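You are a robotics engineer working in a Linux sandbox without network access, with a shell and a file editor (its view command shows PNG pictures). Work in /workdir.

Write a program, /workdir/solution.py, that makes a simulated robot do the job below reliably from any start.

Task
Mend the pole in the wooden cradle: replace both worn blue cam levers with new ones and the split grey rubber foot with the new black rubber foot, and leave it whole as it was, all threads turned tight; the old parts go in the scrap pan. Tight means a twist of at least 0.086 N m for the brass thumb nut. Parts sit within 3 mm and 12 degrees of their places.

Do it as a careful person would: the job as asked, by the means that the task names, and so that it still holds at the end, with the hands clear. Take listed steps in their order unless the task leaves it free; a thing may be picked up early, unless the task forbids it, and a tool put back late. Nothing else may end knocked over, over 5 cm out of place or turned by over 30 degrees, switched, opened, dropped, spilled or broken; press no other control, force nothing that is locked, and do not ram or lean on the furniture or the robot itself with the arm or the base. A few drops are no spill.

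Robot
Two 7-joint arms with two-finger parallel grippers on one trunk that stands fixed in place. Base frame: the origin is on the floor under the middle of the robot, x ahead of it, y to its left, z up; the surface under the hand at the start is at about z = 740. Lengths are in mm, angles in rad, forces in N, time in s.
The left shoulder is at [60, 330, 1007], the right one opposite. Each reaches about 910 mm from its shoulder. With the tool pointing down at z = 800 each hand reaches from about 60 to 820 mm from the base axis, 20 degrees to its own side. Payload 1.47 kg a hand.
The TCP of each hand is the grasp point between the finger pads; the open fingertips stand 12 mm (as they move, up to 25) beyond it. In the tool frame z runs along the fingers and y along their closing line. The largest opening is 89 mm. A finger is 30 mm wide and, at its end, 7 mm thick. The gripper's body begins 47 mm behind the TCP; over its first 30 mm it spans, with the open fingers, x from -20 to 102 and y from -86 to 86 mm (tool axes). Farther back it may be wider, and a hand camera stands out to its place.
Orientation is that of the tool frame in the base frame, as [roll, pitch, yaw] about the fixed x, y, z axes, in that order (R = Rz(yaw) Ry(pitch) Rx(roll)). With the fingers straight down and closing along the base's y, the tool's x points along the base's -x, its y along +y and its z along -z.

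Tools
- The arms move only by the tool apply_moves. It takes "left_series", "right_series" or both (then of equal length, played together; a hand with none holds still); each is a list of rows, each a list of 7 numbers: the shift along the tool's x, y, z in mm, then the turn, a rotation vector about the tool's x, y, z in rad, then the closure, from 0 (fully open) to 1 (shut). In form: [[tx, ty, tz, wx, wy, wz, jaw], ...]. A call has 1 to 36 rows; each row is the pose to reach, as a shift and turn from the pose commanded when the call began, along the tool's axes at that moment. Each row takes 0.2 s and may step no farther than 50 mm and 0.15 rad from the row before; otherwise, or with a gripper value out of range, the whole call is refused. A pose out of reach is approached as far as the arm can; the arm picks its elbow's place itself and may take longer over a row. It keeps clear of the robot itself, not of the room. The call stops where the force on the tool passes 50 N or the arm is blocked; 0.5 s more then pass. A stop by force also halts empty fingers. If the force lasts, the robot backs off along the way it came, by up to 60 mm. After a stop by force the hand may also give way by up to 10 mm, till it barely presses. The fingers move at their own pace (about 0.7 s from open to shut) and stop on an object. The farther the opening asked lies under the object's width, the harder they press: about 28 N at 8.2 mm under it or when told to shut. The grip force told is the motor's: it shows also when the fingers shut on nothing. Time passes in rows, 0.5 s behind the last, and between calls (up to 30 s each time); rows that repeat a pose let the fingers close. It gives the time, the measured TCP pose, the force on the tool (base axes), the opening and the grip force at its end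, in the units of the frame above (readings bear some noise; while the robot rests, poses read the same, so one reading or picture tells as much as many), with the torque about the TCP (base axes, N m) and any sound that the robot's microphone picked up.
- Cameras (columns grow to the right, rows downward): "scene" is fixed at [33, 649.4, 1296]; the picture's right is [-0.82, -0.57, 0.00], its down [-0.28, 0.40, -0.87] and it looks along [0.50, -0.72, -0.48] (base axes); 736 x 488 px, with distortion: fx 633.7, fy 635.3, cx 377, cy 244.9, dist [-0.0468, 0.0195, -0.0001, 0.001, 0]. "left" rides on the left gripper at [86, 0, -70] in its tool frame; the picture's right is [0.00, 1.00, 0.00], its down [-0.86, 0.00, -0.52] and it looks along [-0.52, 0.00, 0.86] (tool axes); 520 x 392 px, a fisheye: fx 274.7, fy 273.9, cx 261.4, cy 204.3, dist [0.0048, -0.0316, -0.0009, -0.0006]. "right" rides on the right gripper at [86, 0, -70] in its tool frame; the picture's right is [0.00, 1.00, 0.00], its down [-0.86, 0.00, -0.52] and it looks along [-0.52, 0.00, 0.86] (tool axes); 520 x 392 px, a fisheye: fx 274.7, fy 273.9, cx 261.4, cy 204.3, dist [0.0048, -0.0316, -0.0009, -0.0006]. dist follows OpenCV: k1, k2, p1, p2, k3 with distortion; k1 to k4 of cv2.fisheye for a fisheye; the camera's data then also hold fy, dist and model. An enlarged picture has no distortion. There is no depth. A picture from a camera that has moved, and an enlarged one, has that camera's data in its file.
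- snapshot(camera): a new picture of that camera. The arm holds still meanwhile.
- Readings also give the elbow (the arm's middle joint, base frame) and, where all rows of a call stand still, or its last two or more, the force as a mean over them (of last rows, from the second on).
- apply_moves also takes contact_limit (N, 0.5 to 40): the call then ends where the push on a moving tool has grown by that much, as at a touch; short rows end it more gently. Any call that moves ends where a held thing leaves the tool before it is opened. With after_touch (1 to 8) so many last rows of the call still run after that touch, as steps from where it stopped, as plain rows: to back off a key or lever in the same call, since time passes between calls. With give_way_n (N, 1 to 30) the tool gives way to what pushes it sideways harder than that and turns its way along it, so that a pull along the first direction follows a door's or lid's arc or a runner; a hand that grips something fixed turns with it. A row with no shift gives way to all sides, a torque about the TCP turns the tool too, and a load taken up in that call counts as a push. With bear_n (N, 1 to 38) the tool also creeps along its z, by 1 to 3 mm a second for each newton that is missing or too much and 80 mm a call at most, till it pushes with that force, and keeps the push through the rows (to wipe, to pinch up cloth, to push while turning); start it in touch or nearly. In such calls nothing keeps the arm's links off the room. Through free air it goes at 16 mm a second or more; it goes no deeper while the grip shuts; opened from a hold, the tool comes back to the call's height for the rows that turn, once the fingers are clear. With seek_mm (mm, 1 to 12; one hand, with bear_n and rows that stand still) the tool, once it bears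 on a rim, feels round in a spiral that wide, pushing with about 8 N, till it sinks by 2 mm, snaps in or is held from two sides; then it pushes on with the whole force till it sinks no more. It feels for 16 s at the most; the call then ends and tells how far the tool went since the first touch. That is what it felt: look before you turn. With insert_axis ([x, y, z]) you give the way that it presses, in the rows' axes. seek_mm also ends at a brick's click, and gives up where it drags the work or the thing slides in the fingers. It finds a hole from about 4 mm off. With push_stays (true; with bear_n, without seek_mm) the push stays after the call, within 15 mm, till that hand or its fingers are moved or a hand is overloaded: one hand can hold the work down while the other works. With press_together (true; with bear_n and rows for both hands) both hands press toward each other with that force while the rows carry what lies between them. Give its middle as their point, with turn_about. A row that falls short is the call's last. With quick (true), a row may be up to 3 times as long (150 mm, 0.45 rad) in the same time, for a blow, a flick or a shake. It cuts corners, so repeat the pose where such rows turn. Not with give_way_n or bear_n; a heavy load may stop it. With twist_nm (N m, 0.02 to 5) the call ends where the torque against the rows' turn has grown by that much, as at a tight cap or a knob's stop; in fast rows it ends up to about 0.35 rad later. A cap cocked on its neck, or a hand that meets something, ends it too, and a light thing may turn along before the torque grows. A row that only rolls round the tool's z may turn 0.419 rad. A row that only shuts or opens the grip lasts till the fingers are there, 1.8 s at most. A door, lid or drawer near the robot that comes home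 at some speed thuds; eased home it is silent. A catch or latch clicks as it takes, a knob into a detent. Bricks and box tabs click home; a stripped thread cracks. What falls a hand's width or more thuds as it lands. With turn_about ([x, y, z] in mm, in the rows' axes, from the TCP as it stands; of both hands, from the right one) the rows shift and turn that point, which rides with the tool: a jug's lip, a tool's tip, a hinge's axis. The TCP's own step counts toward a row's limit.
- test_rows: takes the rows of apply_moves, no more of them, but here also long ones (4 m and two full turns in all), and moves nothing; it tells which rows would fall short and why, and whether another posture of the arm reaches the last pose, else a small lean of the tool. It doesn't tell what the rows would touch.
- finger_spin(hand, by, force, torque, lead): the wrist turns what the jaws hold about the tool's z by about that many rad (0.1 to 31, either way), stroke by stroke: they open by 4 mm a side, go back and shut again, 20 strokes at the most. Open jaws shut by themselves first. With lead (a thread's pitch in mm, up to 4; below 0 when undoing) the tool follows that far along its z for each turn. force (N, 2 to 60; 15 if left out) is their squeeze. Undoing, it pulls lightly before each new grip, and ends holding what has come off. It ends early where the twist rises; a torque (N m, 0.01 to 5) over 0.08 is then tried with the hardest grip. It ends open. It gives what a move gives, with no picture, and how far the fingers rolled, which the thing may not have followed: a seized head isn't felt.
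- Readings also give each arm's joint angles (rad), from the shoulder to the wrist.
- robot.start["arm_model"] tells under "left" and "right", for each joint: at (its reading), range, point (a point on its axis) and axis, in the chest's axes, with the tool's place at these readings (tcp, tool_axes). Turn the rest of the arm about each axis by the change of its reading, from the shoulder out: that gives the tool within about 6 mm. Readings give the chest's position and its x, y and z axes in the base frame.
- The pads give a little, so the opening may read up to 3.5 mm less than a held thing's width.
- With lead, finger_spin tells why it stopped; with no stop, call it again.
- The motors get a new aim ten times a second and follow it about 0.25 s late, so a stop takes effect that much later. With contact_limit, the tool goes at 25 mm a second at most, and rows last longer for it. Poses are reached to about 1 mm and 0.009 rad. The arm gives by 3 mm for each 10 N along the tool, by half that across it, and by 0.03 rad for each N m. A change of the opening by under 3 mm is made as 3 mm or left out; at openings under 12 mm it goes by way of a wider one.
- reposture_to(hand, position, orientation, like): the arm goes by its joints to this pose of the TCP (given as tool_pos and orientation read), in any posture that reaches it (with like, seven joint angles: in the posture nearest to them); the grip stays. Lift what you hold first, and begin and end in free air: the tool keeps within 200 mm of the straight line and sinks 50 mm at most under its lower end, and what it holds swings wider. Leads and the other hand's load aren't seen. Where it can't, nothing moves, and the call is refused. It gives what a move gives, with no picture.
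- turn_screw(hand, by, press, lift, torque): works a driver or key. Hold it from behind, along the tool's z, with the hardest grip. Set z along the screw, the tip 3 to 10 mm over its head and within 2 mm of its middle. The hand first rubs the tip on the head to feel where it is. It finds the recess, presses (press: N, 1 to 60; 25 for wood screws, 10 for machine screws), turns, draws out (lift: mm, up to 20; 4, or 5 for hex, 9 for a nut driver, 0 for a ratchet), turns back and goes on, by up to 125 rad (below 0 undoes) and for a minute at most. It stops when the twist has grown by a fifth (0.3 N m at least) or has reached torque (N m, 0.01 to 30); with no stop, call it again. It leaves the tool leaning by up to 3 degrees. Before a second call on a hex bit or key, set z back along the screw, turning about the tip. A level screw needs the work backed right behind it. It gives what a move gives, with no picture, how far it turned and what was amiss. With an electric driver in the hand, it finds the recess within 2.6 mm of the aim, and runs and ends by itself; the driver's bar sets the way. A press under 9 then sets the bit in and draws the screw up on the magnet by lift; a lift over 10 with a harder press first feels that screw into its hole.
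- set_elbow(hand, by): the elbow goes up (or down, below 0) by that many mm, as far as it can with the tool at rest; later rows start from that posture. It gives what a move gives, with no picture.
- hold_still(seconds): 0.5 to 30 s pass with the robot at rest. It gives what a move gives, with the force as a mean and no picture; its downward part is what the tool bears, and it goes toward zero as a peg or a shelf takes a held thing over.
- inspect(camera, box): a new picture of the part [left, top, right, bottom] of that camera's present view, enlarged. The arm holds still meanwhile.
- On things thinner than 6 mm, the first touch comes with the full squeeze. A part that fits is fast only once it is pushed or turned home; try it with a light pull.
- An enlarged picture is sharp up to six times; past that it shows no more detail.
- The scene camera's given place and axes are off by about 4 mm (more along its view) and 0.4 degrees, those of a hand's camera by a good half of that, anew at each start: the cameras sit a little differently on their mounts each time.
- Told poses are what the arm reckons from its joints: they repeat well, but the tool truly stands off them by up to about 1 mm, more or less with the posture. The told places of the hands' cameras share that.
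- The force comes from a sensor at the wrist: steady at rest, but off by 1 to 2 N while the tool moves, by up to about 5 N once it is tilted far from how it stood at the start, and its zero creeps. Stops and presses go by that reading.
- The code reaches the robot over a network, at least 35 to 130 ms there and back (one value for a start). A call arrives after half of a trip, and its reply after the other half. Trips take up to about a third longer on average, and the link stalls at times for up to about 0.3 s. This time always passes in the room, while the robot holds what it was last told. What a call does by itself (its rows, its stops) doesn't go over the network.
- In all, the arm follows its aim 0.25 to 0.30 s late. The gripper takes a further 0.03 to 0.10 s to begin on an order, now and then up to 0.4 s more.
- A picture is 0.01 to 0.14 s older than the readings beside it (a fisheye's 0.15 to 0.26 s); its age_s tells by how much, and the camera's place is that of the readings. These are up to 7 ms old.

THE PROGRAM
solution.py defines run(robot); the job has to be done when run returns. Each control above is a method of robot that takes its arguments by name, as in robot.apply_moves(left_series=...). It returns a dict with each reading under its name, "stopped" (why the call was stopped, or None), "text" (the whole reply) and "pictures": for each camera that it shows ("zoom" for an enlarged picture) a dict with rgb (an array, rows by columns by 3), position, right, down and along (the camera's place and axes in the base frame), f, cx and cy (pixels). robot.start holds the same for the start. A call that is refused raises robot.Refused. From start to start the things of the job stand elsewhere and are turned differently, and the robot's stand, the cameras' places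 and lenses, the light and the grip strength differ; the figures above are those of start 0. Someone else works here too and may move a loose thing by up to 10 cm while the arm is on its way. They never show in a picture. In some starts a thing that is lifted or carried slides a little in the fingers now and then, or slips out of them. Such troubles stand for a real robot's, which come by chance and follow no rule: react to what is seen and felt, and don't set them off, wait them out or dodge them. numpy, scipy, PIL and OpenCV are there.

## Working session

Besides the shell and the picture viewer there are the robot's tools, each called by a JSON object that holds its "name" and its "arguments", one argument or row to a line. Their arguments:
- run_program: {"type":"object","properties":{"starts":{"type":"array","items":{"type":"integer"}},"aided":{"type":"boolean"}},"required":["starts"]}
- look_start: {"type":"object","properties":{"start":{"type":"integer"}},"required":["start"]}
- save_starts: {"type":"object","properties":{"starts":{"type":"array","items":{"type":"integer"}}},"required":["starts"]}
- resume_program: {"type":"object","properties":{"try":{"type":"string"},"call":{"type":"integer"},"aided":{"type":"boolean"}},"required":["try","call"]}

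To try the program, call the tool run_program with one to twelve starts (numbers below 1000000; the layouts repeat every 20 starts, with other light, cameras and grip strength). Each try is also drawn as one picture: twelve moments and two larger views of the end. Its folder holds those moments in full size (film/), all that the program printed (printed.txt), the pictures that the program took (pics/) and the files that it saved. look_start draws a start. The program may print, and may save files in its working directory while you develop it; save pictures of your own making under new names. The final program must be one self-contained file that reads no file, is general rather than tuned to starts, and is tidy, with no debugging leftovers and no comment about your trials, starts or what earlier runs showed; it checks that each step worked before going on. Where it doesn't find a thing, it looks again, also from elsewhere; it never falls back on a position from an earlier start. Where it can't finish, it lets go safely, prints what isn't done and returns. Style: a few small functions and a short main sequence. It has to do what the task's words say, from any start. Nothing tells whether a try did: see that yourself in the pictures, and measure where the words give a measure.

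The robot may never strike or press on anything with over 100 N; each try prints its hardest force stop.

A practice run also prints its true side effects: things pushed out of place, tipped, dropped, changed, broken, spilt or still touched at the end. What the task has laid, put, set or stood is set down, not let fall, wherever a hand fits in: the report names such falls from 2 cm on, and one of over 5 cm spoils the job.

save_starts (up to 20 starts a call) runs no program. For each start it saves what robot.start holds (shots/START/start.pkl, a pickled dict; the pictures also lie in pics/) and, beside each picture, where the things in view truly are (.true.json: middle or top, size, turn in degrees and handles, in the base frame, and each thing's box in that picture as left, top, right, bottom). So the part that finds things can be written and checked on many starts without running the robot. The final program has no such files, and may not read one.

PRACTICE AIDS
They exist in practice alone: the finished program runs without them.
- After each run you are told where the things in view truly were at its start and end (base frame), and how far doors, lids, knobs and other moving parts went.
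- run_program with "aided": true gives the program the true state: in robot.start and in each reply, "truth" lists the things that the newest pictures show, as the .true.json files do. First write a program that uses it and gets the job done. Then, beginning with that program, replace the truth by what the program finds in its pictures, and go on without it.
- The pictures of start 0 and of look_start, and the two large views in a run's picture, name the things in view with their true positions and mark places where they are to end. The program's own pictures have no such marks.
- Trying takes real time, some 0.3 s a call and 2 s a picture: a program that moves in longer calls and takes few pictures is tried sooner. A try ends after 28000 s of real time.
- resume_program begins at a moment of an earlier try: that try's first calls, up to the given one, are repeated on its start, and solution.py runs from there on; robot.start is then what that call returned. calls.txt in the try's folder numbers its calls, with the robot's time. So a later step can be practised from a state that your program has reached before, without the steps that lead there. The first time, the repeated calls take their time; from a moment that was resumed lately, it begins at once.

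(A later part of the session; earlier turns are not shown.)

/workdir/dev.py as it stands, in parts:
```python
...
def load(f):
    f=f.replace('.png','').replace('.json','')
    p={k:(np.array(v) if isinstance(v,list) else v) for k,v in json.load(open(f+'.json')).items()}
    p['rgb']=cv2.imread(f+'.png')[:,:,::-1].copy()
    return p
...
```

View /workdir/tmp/m1.jpg

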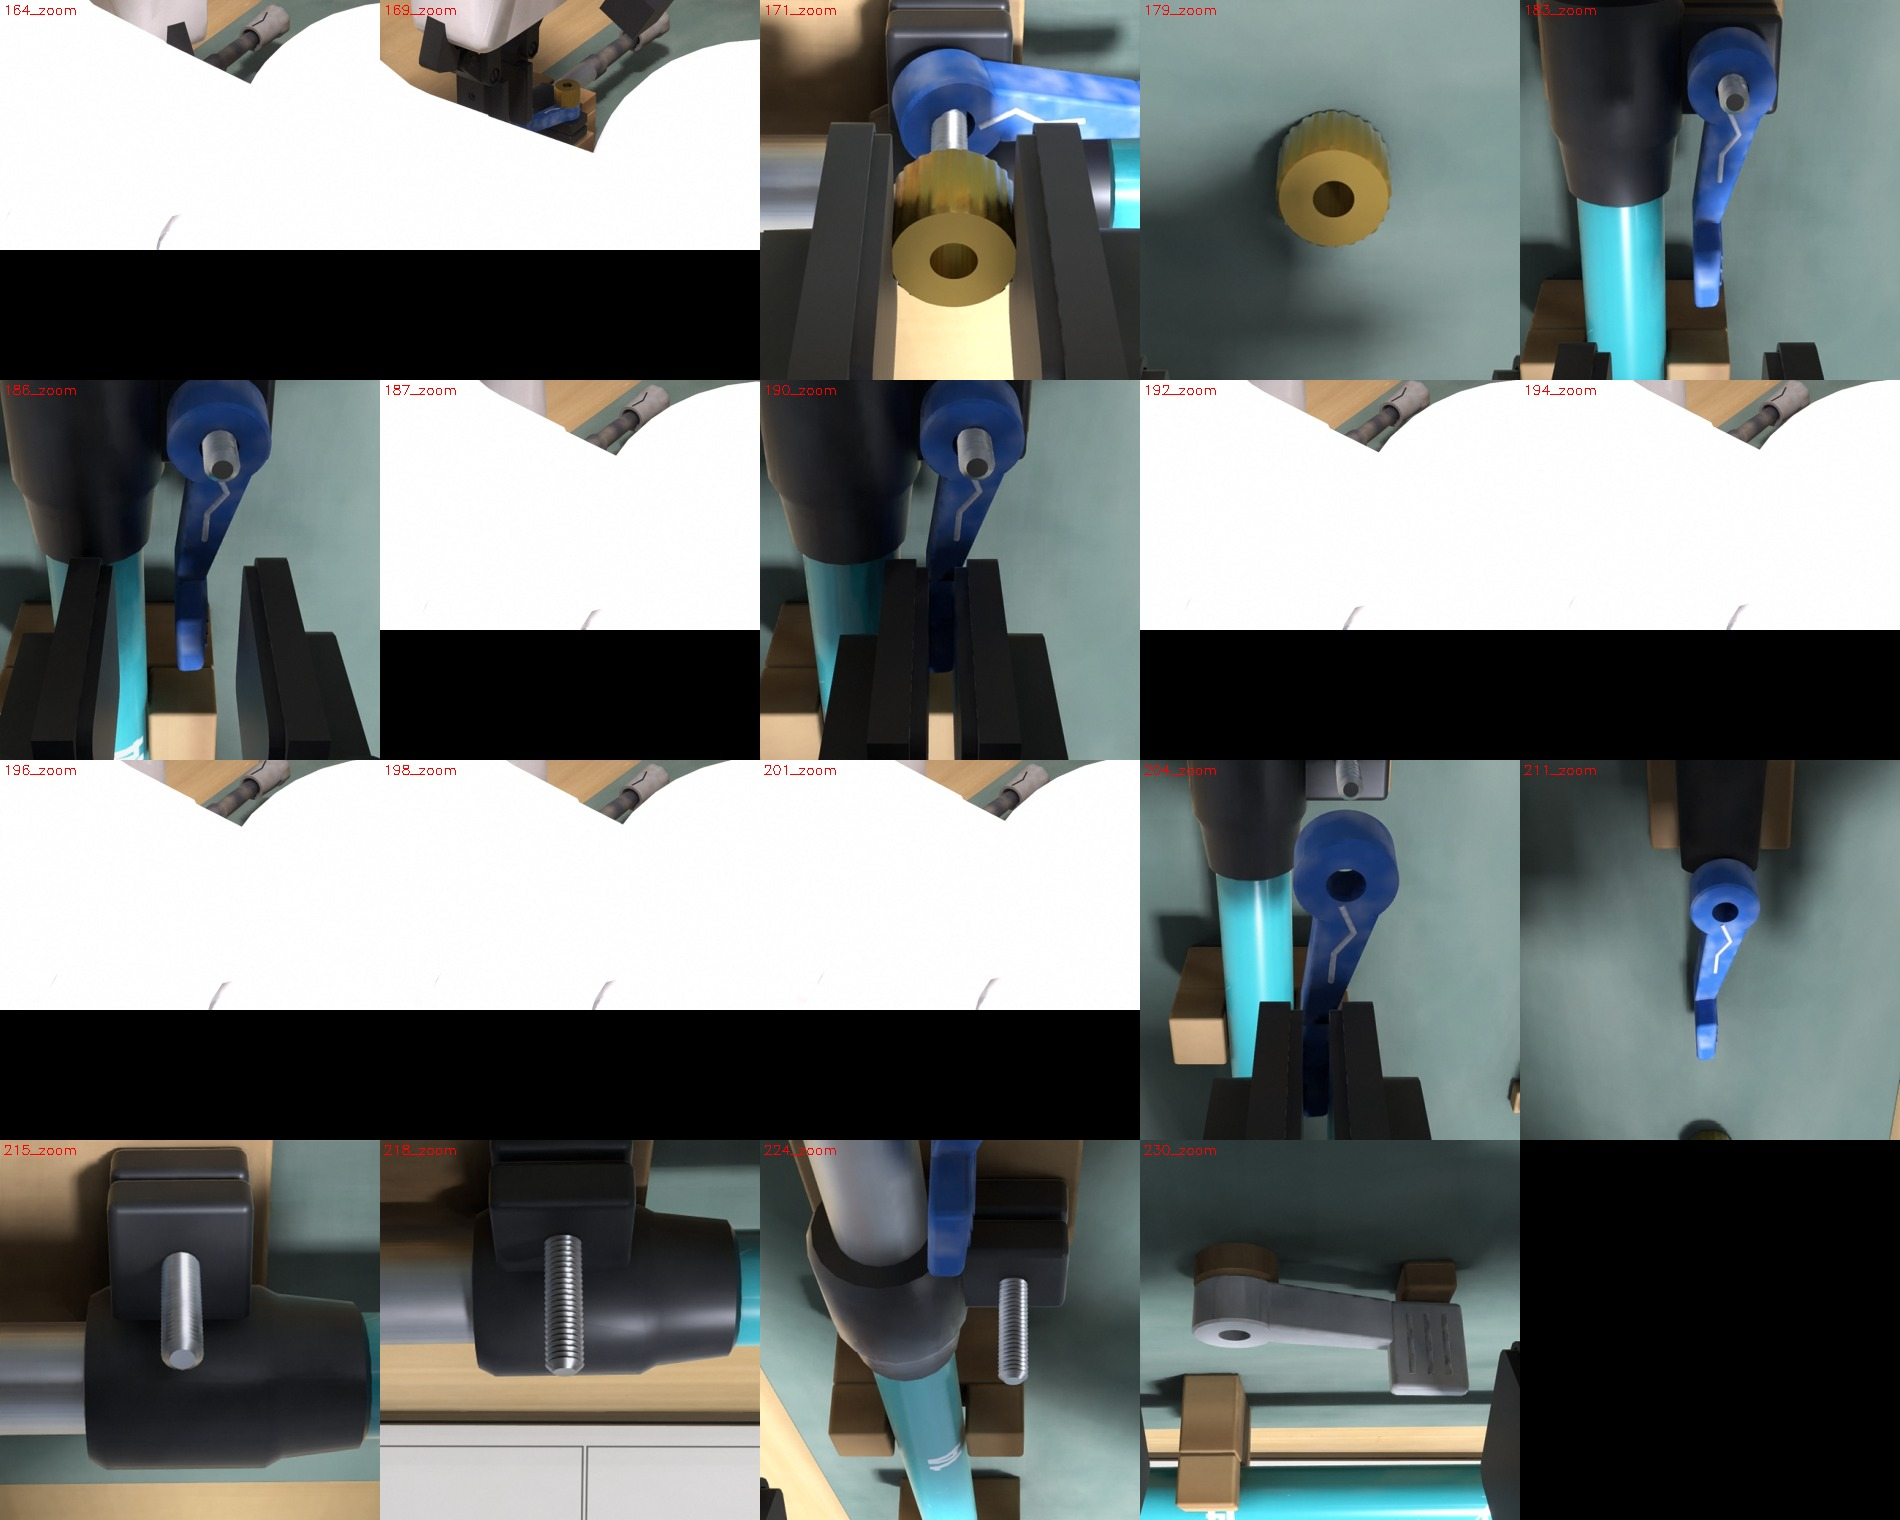

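View /workdir/tmp/m2.jpg

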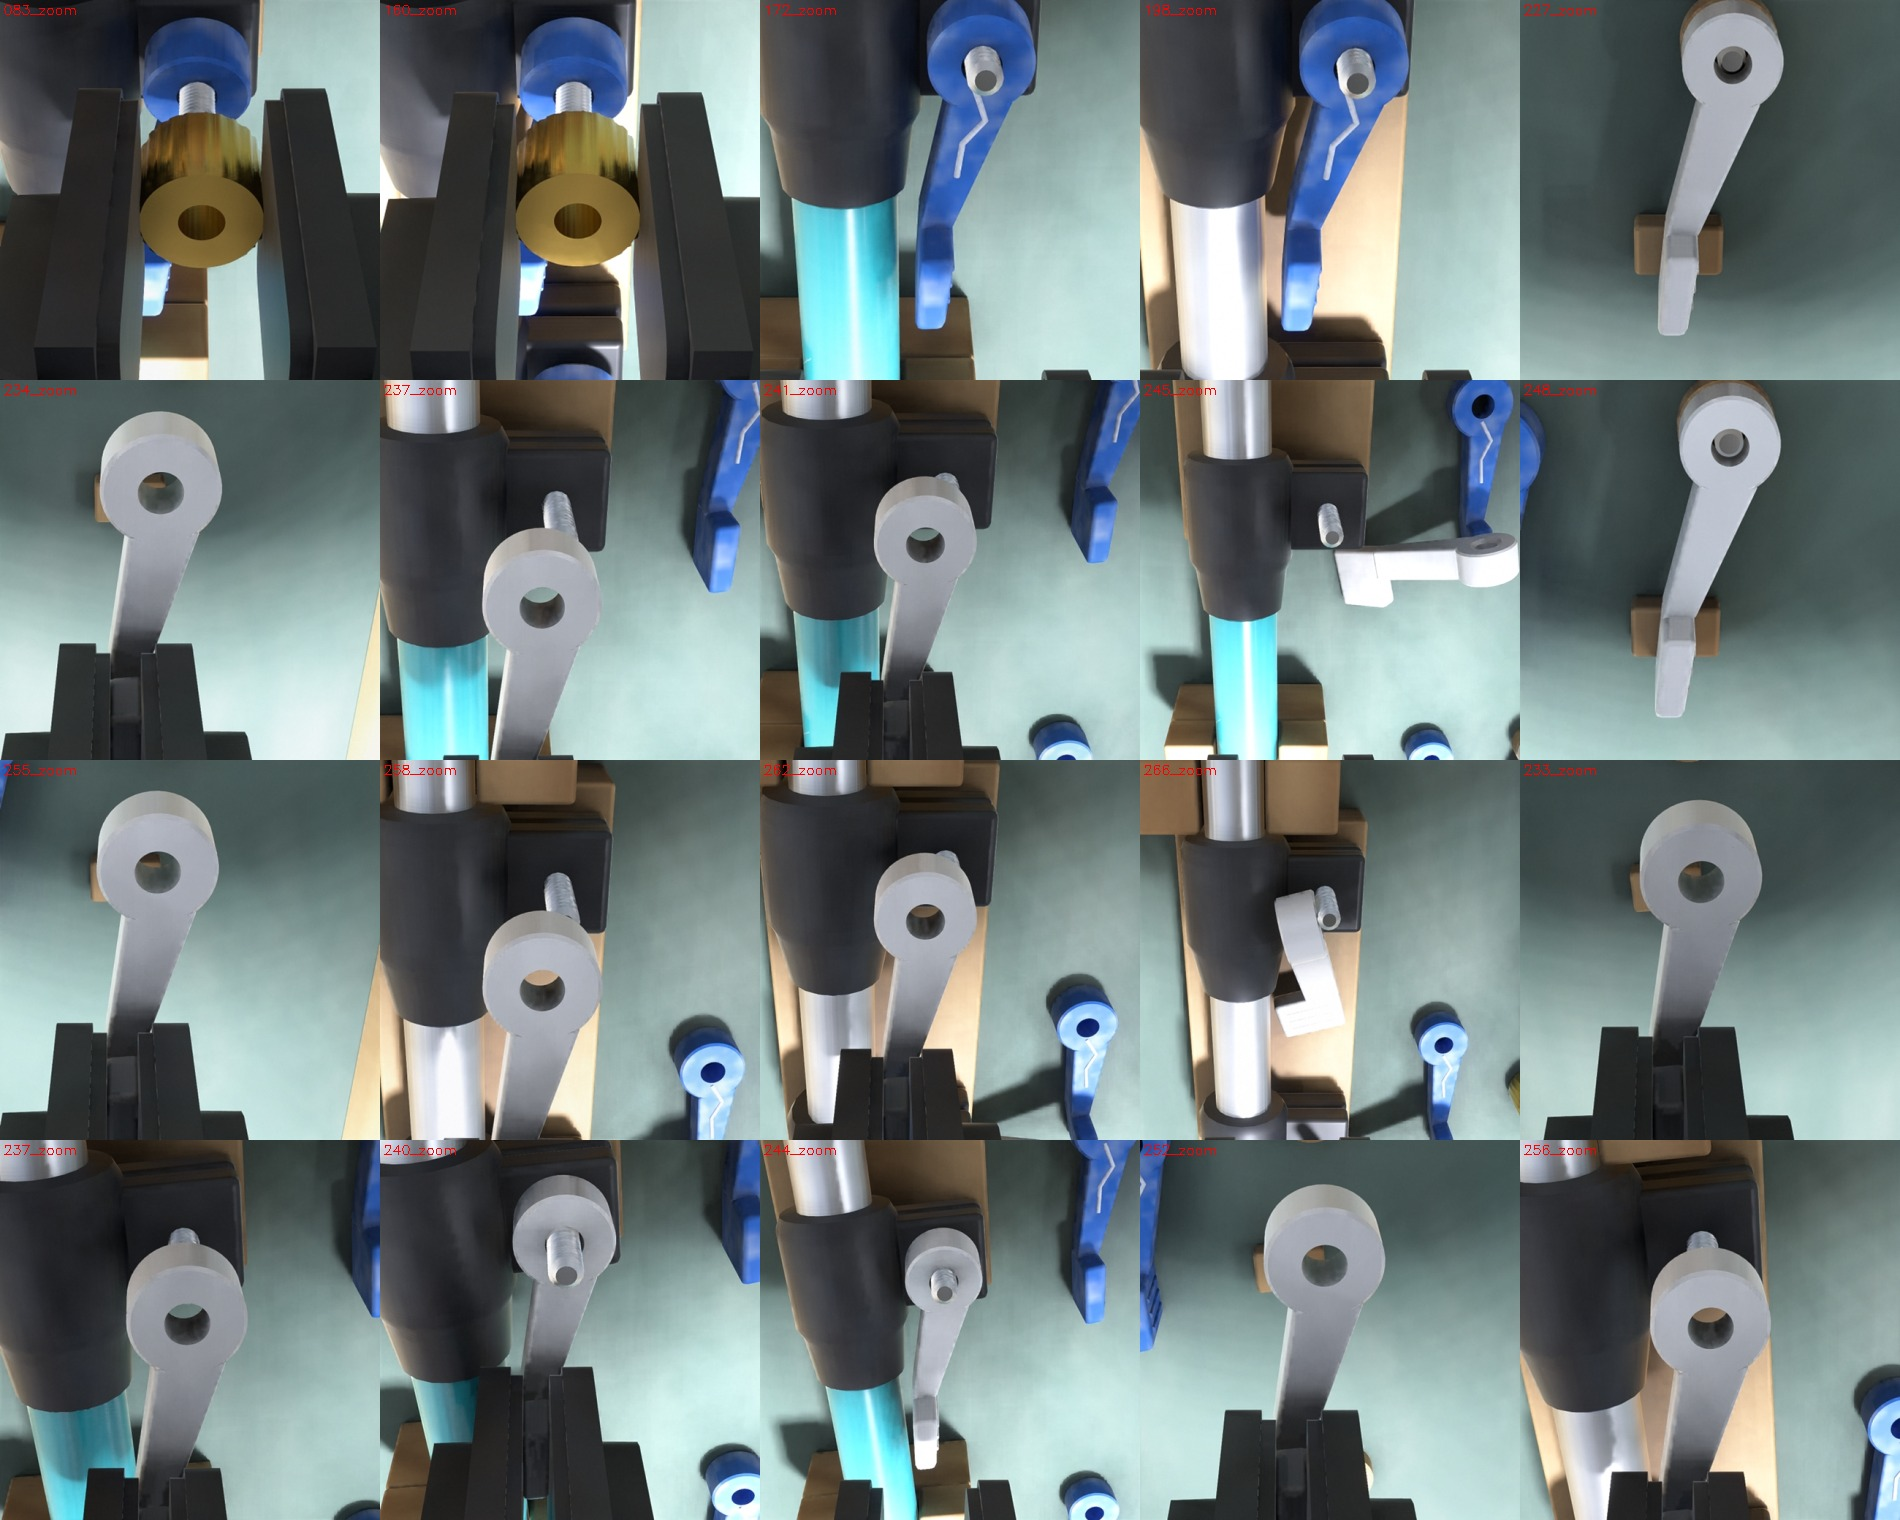

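```bash
cd /workdir; python3 -c "
import pickle
s=pickle.load(open('shots/0/start.pkl','rb'))
print([k for k in s]); print([(j['range']) for j in s['arm_model']['left']['joints']] if 'joints' in s['arm_model']['left'] else s['arm_model']['left'])
for i in range(20):
    s=pickle.load(open(f'shots/{i}/start.pkl','rb')); print(i,s['left_tool_pos'],s['left_joint angles'],s['right_tool_pos'],s['right_joint angles'])
"; grep -E "board|pan" tmp/truth.txt | awk '{printf "%s %s %s | ", $(NF-9),$(NF-8),$(NF-2); if (NR%2==0) print ""}' | paste - - - -; cut -c1-330 runs/011_start0/printed.txt | tail -22
```

```text
['stopped', 'text', 't', 'left_tool_pos', 'left_orientation', 'left_ft_force', 'left_wrist_torque', 'left_opening', 'left_grasp_force', 'left_joint angles', 'left_elbow', 'right_tool_pos', 'right_orientation', 'right_ft_force', 'right_wrist_torque', 'right_opening', 'right_grasp_force', 'right_joint angles', 'right_elbow', 'chest position', 'chest axes', 'pictures', 'arm_model']
{'at': [0.88331, -0.29479, -0.21625, 2.0169, -0.06353, 1.41284, -2.45533], 'range': [[-3.05433, 3.05433], [-2.02458, 2.05949], [-3.05433, 3.05433], [-0.05236, 3.15905], [-3.05433, 3.05433], [-1.65806, 3.10669], [-3.05433, 3.05433]], 'point': [[60.0, 330.0, 0.0], [60.0, 330.0, 0.0], [6.0, 395.8, 280.4], [45.8, 365.0, 295.3], [320.1, 146.9, 317.9], [320.1, 146.9, 317.9], [378.9, 98.7, 220.9]], 'axis': [[0.0, 0.0, -1.0], [0.7728, 0.6347, 0.0], [0.1844, -0.2245, -0.9569], [0.6245, 0.7785, -0.0623], [-0.7642, 0.6256, 0.1569], [0.6335, 0.7738, 0.0004], [-0.0006, 0.0, 1.0]], 'slides': [False, False, False, False, False, False, False], 'tcp': [379.0, 98.7, 71.1], 'tool_axes': [[-1.0, -0.0003, -0.0006], [-0.0003, 1.0, 0.0], [0.0006, 0.0, -1.0]]}
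0 [378.9, 98.8, 1078.1] [0.883, -0.295, -0.216, 2.018, -0.063, 1.412, -2.456] [407.7, -218.6, 1030.2] [1.372, -0.632, -0.824, 2.215, -0.454, 1.405, -2.403]
1 [352.7, 299.2, 1095.0] [0.983, -0.782, -0.546, 2.201, -0.375, 1.639, -2.594] [388.4, -51.0, 1059.8] [0.632, -0.166, 0.066, 1.953, 0.01, 1.354, -2.447]
2 [409.0, 216.3, 1100.3] [0.641, -0.384, -0.257, 2.025, -0.096, 1.491, -2.731] [436.3, -154.3, 1039.2] [1.45, -0.361, -0.871, 2.053, -0.281, 1.337, -2.461]
3 [358.7, 158.2, 1089.5] [1.07, -0.501, -0.41, 2.115, -0.194, 1.494, -2.416] [449.3, -274.9, 1029.0] [1.583, -0.819, -1.04, 2.108, -0.682, 1.538, -2.393]
4 [353.2, 169.1, 1095.5] [1.087, -0.543, -0.424, 2.122, -0.215, 1.524, -2.412] [380.5, -92.6, 1117.9] [0.824, -0.258, -0.157, 1.873, -0.04, 1.524, -2.466]
5 [377.6, 268.1, 1123.0] [1.169, -0.686, -0.621, 2.04, -0.379, 1.681, -2.52] [384.7, -73.2, 1074.9] [0.684, -0.22, -0.014, 1.963, -0.003, 1.398, -2.47]
6 [382.2, 260.9, 1114.6] [1.466, -0.827, -0.744, 2.037, -0.534, 1.752, -2.337] [383.4, -80.9, 1062.6] [0.798, -0.243, -0.124, 2.019, -0.031, 1.363, -2.457]
7 [442.9, 369.1, 1075.9] [-1.068, -0.476, 0.757, 2.039, 0.321, 1.468, 2.733] [459.6, -52.2, 1037.9] [0.513, 0.026, 0.096, 1.808, -0.003, 1.307, -2.534]
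8 [424.7, 343.4, 1049.7] [-0.628, -0.447, 0.478, 2.18, 0.204, 1.368, 2.909] [387.6, -55.1, 1126.5] [0.632, -0.152, 0.059, 1.747, 0.009, 1.546, -2.452]
9 [449.8, 250.8, 1036.4] [1.262, -0.473, -0.873, 2.112, -0.365, 1.361, -2.616] [356.2, -162.6, 1119.0] [1.133, -0.511, -0.442, 2.026, -0.211, 1.585, -2.402]
10 [331.7, 209.2, 1127.4] [1.101, -0.67, -0.426, 2.094, -0.26, 1.667, -2.4] [374.2, -114.9, 1111.9] [0.963, -0.333, -0.291, 1.946, -0.094, 1.517, -2.45]
11 [386.3, 254.8, 1052.5] [0.894, -0.581, -0.506, 2.25, -0.272, 1.419, -2.639] [461.8, -29.2, 1114.1] [0.494, 0.101, 0.162, 1.499, -0.016, 1.543, -2.487]
12 [461.1, 179.1, 1076.2] [1.124, -0.225, -0.677, 1.908, -0.141, 1.412, -2.658] [369.0, -130.4, 1097.5] [1.03, -0.398, -0.36, 2.03, -0.138, 1.491, -2.435]
13 [462.3, 320.5, 1024.2] [1.178, -0.499, -0.953, 2.122, -0.412, 1.344, -2.756] [381.2, -89.8, 1078.9] [0.789, -0.265, -0.127, 1.993, -0.033, 1.412, -2.47]
14 [438.7, 146.8, 1025.7] [1.464, -0.33, -0.89, 2.072, -0.264, 1.292, -2.466] [357.5, -159.7, 1106.8] [1.028, -0.492, -0.374, 2.068, -0.173, 1.536, -2.44]
15 [421.7, 191.5, 1022.9] [0.674, -0.319, -0.271, 2.19, -0.087, 1.26, -2.695] [362.7, -147.0, 1106.8] [0.997, -0.442, -0.344, 2.037, -0.145, 1.525, -2.45]
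16 [442.6, 134.8, 1057.8] [0.93, -0.185, -0.415, 1.96, -0.077, 1.353, -2.604] [433.0, -243.8, 1087.6] [1.634, -0.763, -0.939, 1.977, -0.595, 1.658, -2.347]
17 [383.4, 259.8, 1102.5] [1.229, -0.7, -0.667, 2.089, -0.41, 1.63, -2.48] [387.4, -59.2, 1113.2] [0.618, -0.173, 0.066, 1.808, 0.009, 1.504, -2.457]
18 [357.2, 160.3, 1094.4] [1.07, -0.51, -0.407, 2.107, -0.194, 1.508, -2.421] [420.7, -193.4, 1033.7] [1.408, -0.524, -0.845, 2.154, -0.391, 1.37, -2.426]
19 [449.1, 354.5, 1036.9] [-0.993, -0.447, 0.771, 2.136, 0.314, 1.347, 2.796] [391.2, 14.1, 1109.8] [0.723, 0.009, 0.082, 1.621, 0.0, 1.511, -2.337]
[458.0, 40.0, 0 | [507.0, -390.0, 0 | 	[608.0, 240.0, 0 | [611.0, -141.0, 0 | 	[558.0, 140.0, 0 | [557.0, -313.0, 13 | 	[508.0, 40.0, 0 | [469.0, -354.0, 0 | 
[508.0, 140.0, 0 | [415.0, -254.0, 0 | 	[508.0, 190.0, 0 | [501.0, -152.0, 0 | 	[408.0, 140.0, 0 | [289.0, -175.0, 13 | 	[458.0, 190.0, 0 | [344.0, -126.0, 14 | 
[558.0, 190.0, 0 | [486.0, -157.0, 0 | 	[408.0, 90.0, 0 | [298.0, -232.0, 15 | 	[508.0, 140.0, 0 | [409.0, -201.0, 0 | 	[408.0, 190.0, 0 | [344.0, -228.0, 0 | 
[558.0, 90.0, 0 | [570.0, -258.0, 0 | 	[458.0, 140.0, 0 | [401.0, -251.0, 0 | 	[558.0, 40.0, 0 | [456.0, -387.0, 0 | 	[508.0, 40.0, 0 | [444.0, -304.0, 0 | 
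[458.0, 40.0, 0 | [363.0, -379.0, 0 | 	[508.0, 190.0, 0 | [459.0, -247.0, 0 | 	[458.0, 90.0, 0 | [453.0, -298.0, 0 | 	[458.0, 240.0, 0 | [395.0, -148.0, 0 | 
5 -0.03 [-0.17, 0.28, 0.2] None
6 -0.04 [-0.98, 0.6, 0.09] None
7 -0.03 [-0.77, 0.31, 0.18] None
7 [([488.0, 37.0, 798.0], -92.0, 4), ([486.0, 19.0, 806.0], -155.0, 0)]
8 -0.02 [-0.52, 0.34, 0.49] None
9 -0.02 [-0.76, 0.45, 0.33] None
10 -0.03 [0.17, -0.08, 0.41] None
10 [([488.0, 37.0, 799.0], -92.0, 1), ([486.0, 19.0, 805.0], 134.0, 0)]
   [([488.0, 37.0, 799.0], -92.0, 1), ([486.0, 19.0, 805.0], 88.0, 0)]
   [([488.0, 37.0, 799.0], -92.0, 0), ([486.0, 19.0, 805.0], 42.0, 0)]
   [([488.0, 37.0, 799.0], -92.0, 0), ([486.0, 19.0, 805.0], -3.0, 0)]
[-0.02, -0.01, -0.02, 0.0, -0.02, -0.01, 0.0, -0.04, -0.03, -0.02, -0.02, -0.01, -0.02, -0.02, -0.02, -0.01, 0.0, -0.01, -0.02, -0.02, -0.02, -0.01, -0.02, 0.01]
   [([488.0, 37.0, 799.0], -92.0, 0), ([486.0, 19.0, 805.0], -28.0, 0)]
   [([488.0, 37.0, 799.0], -92.0, 0), ([486.0, 19.0, 805.0], -36.0, 0)]
   [([488.0, 37.0, 799.0], -93.0, 0), ([486.0, 19.0, 805.0], -37.0, 0)]
[-0.01, 0.02, 0.03, 0.1, 0.08, 0.04, 0.05, 0.15, 0.19, 0.18, 0.16, 0.09, 0.07, 0.02, 0.06, 0.16, 0.17, 0.13, 0.08, 0.05, 0.0, 0.09, 0.16, 0.13]
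681.7 [485.3, -55.3, 829.8] [3.129, -0.005, 2.262] [-0.06, -0.13, 0.0] ['fingers rolled: 19.373', 'strokes: 7'] ['stopped', 'text', 't', 'chest position', 'chest axes', 'fingers rolled', 'strokes', 'truth', 'pictures'] None
spin [([488.0, -37.0, 798.0], -92.0, 6), ([486.0, -56.0, 807.0], 133.0, 0)]
746.4 [486.2, -56.1, 829.8] [3.124, 0.014, -2.19] [0.0, -0.15, -0.01] ['fingers rolled: 14.818', 'strokes: 7', 'stopped: the twist at the wrist rose to the torque asked for'] ['stopped', 'text', 't', 'chest position', 'chest axes', 'fingers rolled', 'strokes', 'truth', 'pictures'] the twist at the wrist rose to the torque asked 
spin [([488.0, -38.0, 799.0], -92.0, 0), ([486.0, -56.0, 805.0], -7.0, 0)]
757.9 [486.3, -56.3, 829.9] [3.126, 0.016, -2.19] [-0.05, -0.16, -0.01] ['fingers rolled: 0.0', 'strokes: 2', 'stopped: the twist at the wrist rose to the torque asked for'] ['stopped', 'text', 't', 'chest position', 'chest axes', 'fingers rolled', 'strokes', 'truth', 'pictures'] the twist at the wrist rose to the torque asked f
spin [([488.0, -38.0, 799.0], -92.0, 0), ([486.0, -56.0, 805.0], -7.0, 0)]
```

```bash
cd /workdir; cut -c1-170 runs/006_start0/printed.txt | grep -v truth | sed -n '8,34p'; echo; cut -c1-170 runs/008_start0/printed.txt | grep -v truth | head -30
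```

```text
left_orientation: [3.138, 0.002, -1.566]
left_ft_force: [-0.2, 0.0, 0.2]
left_wrist_torque: [0.01, -0.02, -0.01]
left_opening: 39.8
left_grasp_force: 0.1
left_joint angles: [0.738, 0.126, -0.379, 2.103, 0.058, 0.927, -1.237]
left_elbow: [136.1, 287.0, 1291.9]
right_tool_pos: [407.7, -218.6, 1030.2]
right_orientation: [3.14, 0.0, 3.14]
right_ft_force: [0.2, -0.1, 0.0]
right_wrist_torque: [0.01, 0.02, 0.0]
right_opening: 88.9
right_grasp_force: 0.1
right_joint angles: [1.372, -0.63, -0.824, 2.215, -0.454, 1.405, -2.405]
right_elbow: [69.0, -479.0, 1265.1]
left joints allow a turn about the tool's z of: [1.745, -4.363]
chest position: [-0.1, 0.1, 1007.0]
chest axes: [[1.0, 0.0, 0.0], [0.0, 1.0, 0.0], [0.0, 0.0, 1.0]]
t: 9.6
left_tool_pos: [508.0, 155.1, 899.7]
left_orientation: [3.14, 0.0, -1.569]
left_ft_force: [0.0, -0.1, 0.2]
left_wrist_torque: [0.03, 0.01, -0.01]
left_opening: 39.8
left_grasp_force: 0.0
left_joint angles: [0.74, 0.124, -0.377, 2.105, 0.058, 0.925, -1.239]
left_elbow: [136.1, 287.0, 1291.9]

go r t 96.5 [508.4, -188.1, 805.4] err [  0.4 -12.5   0.4] [-16   4  -9] F [-3.06, -18.85, 6.36] T [-0.22, 0.05, 0.16] j7 -1.562 op 22.6 27.7  ['heard: snap']
   L l t 96.5 [508.1, 156.0, 804.8] err [0.1 0.  0. ] [0 0 0] F [0.39, 3.22, 0.43] T [0.09, 0.01, -0.1] j7 -1.276 op 17.9 27.8  ['heard: snap']
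go r t 98.3 [508.5, -187.9, 805.3] err [  0.5 -15.5   0.3] [-21   2 -13] F [-2.11, -22.88, 6.66] T [-0.33, 0.04, 0.19] j7 -1.555 op 22.6 27.9  
   L l t 98.3 [508.1, 156.0, 804.9] err [0.1 0.  0.1] [-1  0  0] F [0.37, 3.29, 0.45] T [-0.41, 0.0, -0.11] j7 -1.276 op 17.9 27.8  
go r t 100.1 [509.0, -187.4, 805.5] err [  1.  -18.2   0.5] [-25   4 -16] F [-3.72, -26.12, 8.11] T [-0.4, 0.04, 0.16] j7 -1.548 op 22.6 28.1  
   L l t 100.1 [508.2, 156.4, 804.9] err [0.2 0.4 0.1] [0 0 0] F [0.39, 3.9, 0.55] T [0.5, -0.02, 0.1] j7 -1.278 op 17.9 28.0  
go r t 102.0 [509.1, -186.2, 805.3] err [  1.1 -20.2   0.3] [-26   4 -19] F [-3.32, -28.77, 8.48] T [-0.46, 0.02, 0.14] j7 -1.539 op 22.6 27.4  
   L l t 102.0 [508.2, 157.4, 805.0] err [0.2 1.4 0.2] [2 0 2] F [0.18, 5.24, 0.55] T [0.14, 0.02, -0.01] j7 -1.276 op 17.9 28.7  
go r t 103.8 [509.2, -184.4, 805.2] err [  1.2 -21.6   0.2] [-30   2 -23] F [-1.63, -31.22, 8.04] T [-0.51, 0.03, 0.12] j7 -1.529 op 22.6 27.7  
   L l t 103.8 [508.4, 158.9, 805.2] err [0.4 2.9 0.4] [2 0 2] F [-0.43, 7.82, 1.41] T [0.23, 0.0, -0.04] j7 -1.278 op 17.9 27.7  
go r t 105.6 [509.5, -183.5, 805.1] err [  1.5 -23.9   0.1] [-31   2 -26] F [-1.1, -33.7, 8.31] T [-0.58, 0.01, 0.08] j7 -1.522 op 22.6 27.8  
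   L l t 105.6 [508.3, 159.8, 805.2] err [0.3 3.8 0.4] [5 0 4] F [-0.74, 9.1, 1.9] T [0.15, 0.0, -0.08] j7 -1.276 op 17.9 27.9  
go r t 107.4 [509.7, -181.4, 805.1] err [  1.7 -25.    0.1] [-33   2 -28] F [-0.84, -34.62, 6.47] T [-0.62, -0.04, 0.07] j7 -1.517 op 22.6 28.2  
   L l t 107.4 [508.3, 161.8, 805.4] err [0.3 5.8 0.6] [7 2 4] F [-1.22, 11.85, 2.87] T [0.38, 0.0, 0.04] j7 -1.274 op 17.9 27.9  
go r t 109.3 [510.1, -179.3, 805.0] err [  2.1 -26.1   0. ] [-35   2 -30] F [0.07, -35.9, 5.92] T [-0.69, -0.02, 0.07] j7 -1.508 op 22.6 27.9  
   L l t 109.3 [508.6, 163.6, 805.6] err [0.6 7.6 0.8] [9 2 5] F [-1.8, 14.64, 3.79] T [0.43, 0.01, -0.03] j7 -1.276 op 17.9 27.8  
go r t 111.1 [510.0, -178.5, 804.9] err [  2.  -28.5  -0.1] [-38   4 -33] F [-1.89, -39.49, 7.26] T [-0.76, 0.03, 0.03] j7 -1.499 op 22.6 27.7  
   L l t 111.1 [508.6, 164.1, 805.5] err [0.6 8.1 0.7] [11  2  5] F [-1.54, 15.16, 3.65] T [0.27, 0.04, -0.15] j7 -1.276 op 17.9 28.2  
go r t 116.3 [508.9, -182.6, 805.9] err [0.9 6.4 0.9] [ 7 -6  0] F [3.72, 7.78, -0.2] T [0.14, -0.04, -0.27] j7 -1.588 op 22.6 28.5  
go r t 117.7 [508.5, -183.0, 806.0] err [0.5 7.5 1. ] [ 9 -6  0] F [2.79, 8.97, -0.04] T [0.15, -0.05, -0.28] j7 -1.59 op 22.6 27.8  
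go r t 119.1 [508.1, -184.9, 806.2] err [0.1 7.1 1.2] [ 9 -6  0] F [2.17, 8.88, 0.7] T [0.19, -0.09, -0.27] j7 -1.593 op 22.6 27.9  
go r t 120.5 [508.1, -185.0, 806.2] err [0.1 8.5 1.2] [11 -6  1] F [0.85, 10.16, 2.38] T [0.19, -0.05, -0.3] j7 -1.595 op 22.6 28.1  
go r t 121.9 [508.1, -185.1, 806.1] err [0.1 9.9 1.1] [12 -6  3] F [1.61, 12.11, 1.75] T [0.24, -0.05, -0.27] j7 -1.599 op 22.6 28.1  
```

```bash
mkdir -p /workdir/src && cd /workdir/src && cat > a_core.py <<'EOF'
"""Mend the hire pole: two new cam levers and a new rubber foot, the old parts into the scrap pan.

Lengths are in mm, angles in rad, forces in N. The hand cameras find everything; they are
calibrated on the two brass nuts first, since a stud leaves only about 1 mm of play.
"""
import cv2
import numpy as np
from scipy.optimize import least_squares
from scipy.spatial.transform import Rotation

UP = np.array([0.0, 0.0, 1.0])
JAWS = 89.0                 # largest opening
FINGERTIP = 25.2            # fingertips beyond the TCP, at narrow openings
REACH = 690.0               # from the shoulder, seen from above, with the tool pointing down
POSTURE = {'left': [0.8, -0.3, -0.3, 2.1, -0.1, 1.3, -1.1], 'right': [0.8, -0.3, -0.3, 2.1, -0.1, 1.3, -0.9]}


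class Trouble(Exception):
    """A step did not work and cannot be put right."""


# ---------------------------------------------------------------- geometry

def turn_z(angle):
    return Rotation.from_rotvec(angle * UP).as_matrix()


def tool_axes(yaw, lean=0.0):
    """Fingers down, turned by yaw about the vertical and leaned about their closing line."""
    return turn_z(yaw) @ np.diag([-1.0, 1.0, -1.0]) @ Rotation.from_rotvec([0, lean, 0]).as_matrix()


def wrap(angle):
    return (angle + np.pi) % (2 * np.pi) - np.pi


def at_height(point, z):
    return np.array([point[0], point[1], z], float)


def apart(a, b):
    """The distance between two points, seen from above."""
    return float(np.hypot(a[0] - b[0], a[1] - b[1]))


class View:
    """A picture of a hand camera. mount corrects the camera's told place: a shift and a turn, in tool axes."""

    def __init__(self, picture, tool, mount):
        self.picture, self.tool = picture, tool
        turn = tool @ Rotation.from_rotvec(mount[3:]).as_matrix() @ tool.T
        self.eye = np.array(picture['position'], float) + tool @ mount[:3]
        self.axes = turn @ np.column_stack([picture['right'], picture['down'], picture['along']])

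    def pixels(self, points):
        pic = self.picture
        local = (np.atleast_2d(points) - self.eye) @ self.axes
        xy = local[:, :2] / np.maximum(local[:, 2:], 1e-3)
        if pic.get('model') == 'fisheye':
            radius = np.linalg.norm(xy, axis=1, keepdims=True) + 1e-12
            angle = np.minimum(np.arctan(radius), 1.3)
            xy = xy / radius * angle * np.polyval([*pic['dist'][::-1], 1], angle ** 2)
        return xy * [pic['f'], pic.get('fy', pic['f'])] + [pic['cx'], pic['cy']]

    def sample(self, points):
        """The colours at a grid of points, and which of them the picture shows."""
        uv = self.pixels(points.reshape(-1, 3)).reshape(*points.shape[:2], 2).astype(np.float32)
        rgb = np.asarray(self.picture['rgb'], np.float32)
        seen = (uv >= 0).all(2) & (uv <= [rgb.shape[1] - 1, rgb.shape[0] - 1]).all(2)
        return cv2.remap(rgb, uv[..., 0], uv[..., 1], cv2.INTER_LINEAR, borderMode=cv2.BORDER_REPLICATE), seen

    def slide(self, point, z):
        """The point at height z on the line of sight through point."""
        return self.eye + (point - self.eye) * (z - self.eye[2]) / (point[2] - self.eye[2])


# ---------------------------------------------------------------- arms

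class Arm:
    """One arm with its camera. Rows count from the pose last commanded, so that pose (the aim) is tracked."""

    def __init__(self, robot, side):
        self.robot, self.side, self.reply = robot, side, robot.start
        self.sign = 1 if side == 'left' else -1
        self.shoulder = np.array(robot.start['arm_model'][side]['point'][0]) + robot.start['chest position']
        self.mount = np.zeros(6)
        self.lens = robot.start['pictures'][side]
        self.lens_pose = self.pos, self.axes
        self.opening = JAWS
        self.take_aim_from_readings()

    def read(self, name):
        return np.array(self.reply[f'{self.side}_{name}'], float)

    @property
    def pos(self):
        return self.read('tool_pos')

    @property
    def axes(self):
        return Rotation.from_euler('xyz', self.read('orientation')).as_matrix()

    def take_aim_from_readings(self):
        self.aim, self.aim_axes = self.pos, self.axes
        wrist = self.sign * (self.read('joint angles')[6] + 2.6)
        self.yaw = wrist + wrap(np.arctan2(-self.axes[0, 1], self.axes[1, 1]) - wrist)
        self.lean = 0.0

    def wrist_yaw(self, yaw):
        """The same direction as yaw, within the wrist's range."""
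        return 2.6 * self.sign + wrap(yaw - 2.6 * self.sign)

    def within_reach(self, point):
        """The point itself, or the nearest one that the hand reaches."""
        over = max(0.0, 1 - REACH / apart(point, self.shoulder))
        return point + over * at_height(self.shoulder - point, 0)

    def follow(self, poses, **limits):
        """Play poses (position, yaw, lean, opening), a row each. True if a limit ended the call early."""
        rows = [[*(self.aim_axes.T @ (pos - self.aim)),
                 *Rotation.from_matrix(self.aim_axes.T @ tool_axes(yaw, lean)).as_rotvec(), 1 - opening / JAWS]
                for pos, yaw, lean, opening in poses]
        self.reply = self.robot.apply_moves(**{self.side + '_series': np.array(rows).tolist()}, **limits)
        start, (self.aim, self.yaw, self.lean, self.opening) = self.aim, poses[-1]
        way, self.aim_axes = self.aim - start, tool_axes(self.yaw, self.lean)
        if self.reply['stopped'] and 'contact_limit' in limits and way @ way > 0.01:
            self.aim = start + way * ((self.pos - start) @ way) / (way @ way)
        elif self.reply['stopped'] or 'out of reach' in self.reply['text']:
            self.take_aim_from_readings()
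        return bool(self.reply['stopped'])

    def move(self, pos=None, yaw=None, lean=None, opening=None, step=40.0, turn=0.14, rest=0, **limits):
        """Go straight to a pose, by step and turn a row, and rest there for some rows."""
        start = np.r_[self.aim, self.yaw, self.lean]
        end = np.r_[self.aim if pos is None else pos, self.yaw if yaw is None else yaw,
                    self.lean if lean is None else lean]
        opening = self.opening if opening is None else opening
        way = end - start
        count = int(np.ceil(max(np.linalg.norm(way[:3]) / step, np.linalg.norm(way[3:]) / turn, 1)))
        poses = [(q[:3], q[3], q[4], opening) for q in [*np.linspace(start, end, count + 1)[1:], *[end] * rest]]
        per_call = 36 if abs(way[3]) < 3 else int(2.9 / turn)
        return any(self.follow(poses[i:i + per_call], **limits) for i in range(0, len(poses), per_call))

    def snapshot(self):
        self.reply = self.robot.snapshot(camera=self.side)
        return View(self.reply['pictures'][self.side], self.axes, self.mount)

    def close_up(self, point, half):
        """An enlarged picture of what lies within half of point."""
        then_pos, then_axes = self.lens_pose
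        view = View(self.lens, then_axes, self.mount)
        point = then_pos + then_axes @ self.axes.T @ (point - self.pos)
        size = np.array(self.lens['rgb'].shape[1::-1])
        span = np.clip(self.lens['f'] * half / np.linalg.norm(point - view.eye), 30, size[1] / 2 - 1)
        middle = np.clip(view.pixels(point)[0], span, size - span)
        self.reply = self.robot.inspect(camera=self.side, box=[int(v) for v in (*(middle - span), *(middle + span))])
        return View(self.reply['pictures']['zoom'], self.axes, self.mount)
EOF
cat > t_collect.py <<'EOF'

def run(robot):
    import pickle
    L, R = Arm(robot, 'left'), Arm(robot, 'right')
    T = robot.start['truth']
    def get(n): return [np.array(t['centre']) for t in T if n in t['name']]
    nuts = sorted(get('nut'), key=lambda p: p[1])
    if len(nuts) < 2: print('no nuts', [t['name'] for t in T]); return
    mid = at_height(np.mean(nuts, 0), 811)
    log = []
    def keep(tag, a, v): log.append((tag, a.side, a.pos, a.axes, {k: (x if k != 'rgb' else np.asarray(x)) for k, x in v.picture.items()}))
    for a in (L, R):
        p = np.array([330, 300 * a.sign, 1000.])
        a.reply = robot.reposture_to(hand=a.side, position=p.tolist(), orientation=Rotation.from_matrix(tool_axes(a.sign * np.pi / 2)).as_euler('xyz').tolist(), like=POSTURE[a.side])
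        a.take_aim_from_readings()
        print(a.side, a.reply['t'], a.pos, a.yaw, a.read('joint angles'), a.read('elbow'))
    for a in (L, R):
        c = a.within_reach(mid)
        a.move(c + [-30, 0, 130], yaw=a.sign * 0.4, rest=2)
        keep('first', a, a.close_up(mid, 80))
        for y in (0.4, 1.6, 2.8, 4.0):
            a.move(c + [0, 0, 40], yaw=a.sign * y, turn=0.14, rest=2)
            keep('cal', a, a.close_up(mid, 52))
            print(a.side, y, a.read('joint angles')[6], np.round(a.pos - a.aim, 1), np.round(Rotation.from_matrix(a.axes @ a.aim_axes.T).as_rotvec() * 1000))
        if a is L:
            a.move(nuts[0] + [0, 0, 45], yaw=np.pi / 2, opening=0, rest=2)
            a.move(nuts[0] + [0, 0, 25], step=1.5, contact_limit=2)
            print('touch', a.pos, a.read('ft_force'))
            a.move(a.aim + [0, 0, 60], opening=24)
            w = nuts[0] + [-78, 230, 0]
            a.move(at_height(w, 930), yaw=np.pi / 2, rest=2); keep('whites', a, a.snapshot())
            w = nuts[0] + [-78, 165, 0]
            a.move(at_height(w + [8, 70, 0], 840), rest=2); keep('white', a, a.close_up(at_height(w + [4, 18, 0], 770), 45))
        else:
            f = nuts[0] + [-78, -35, 0]
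            a.move(at_height(f + [0, -20, 0], 930), yaw=-np.pi / 2, opening=45, rest=2); keep('foots', a, a.snapshot())
            a.move(at_height(f + [0, -50, 0], 840), rest=2); keep('foot', a, a.close_up(at_height(f, 767), 45))
            f = nuts[0] + [-60, -285, 0]
            a.move(at_height(f + [0, -20, 0], 980), rest=2); keep('pan', a, a.snapshot())
        a.move(at_height(a.aim, 950))
        a.move(np.array([330, 300 * a.sign, 1000.]), yaw=a.sign * np.pi / 2)
    pickle.dump(log, open('log.pkl', 'wb'))
EOF
cat a_core.py t_collect.py > ../solution.py
```

```text
(no output)
```

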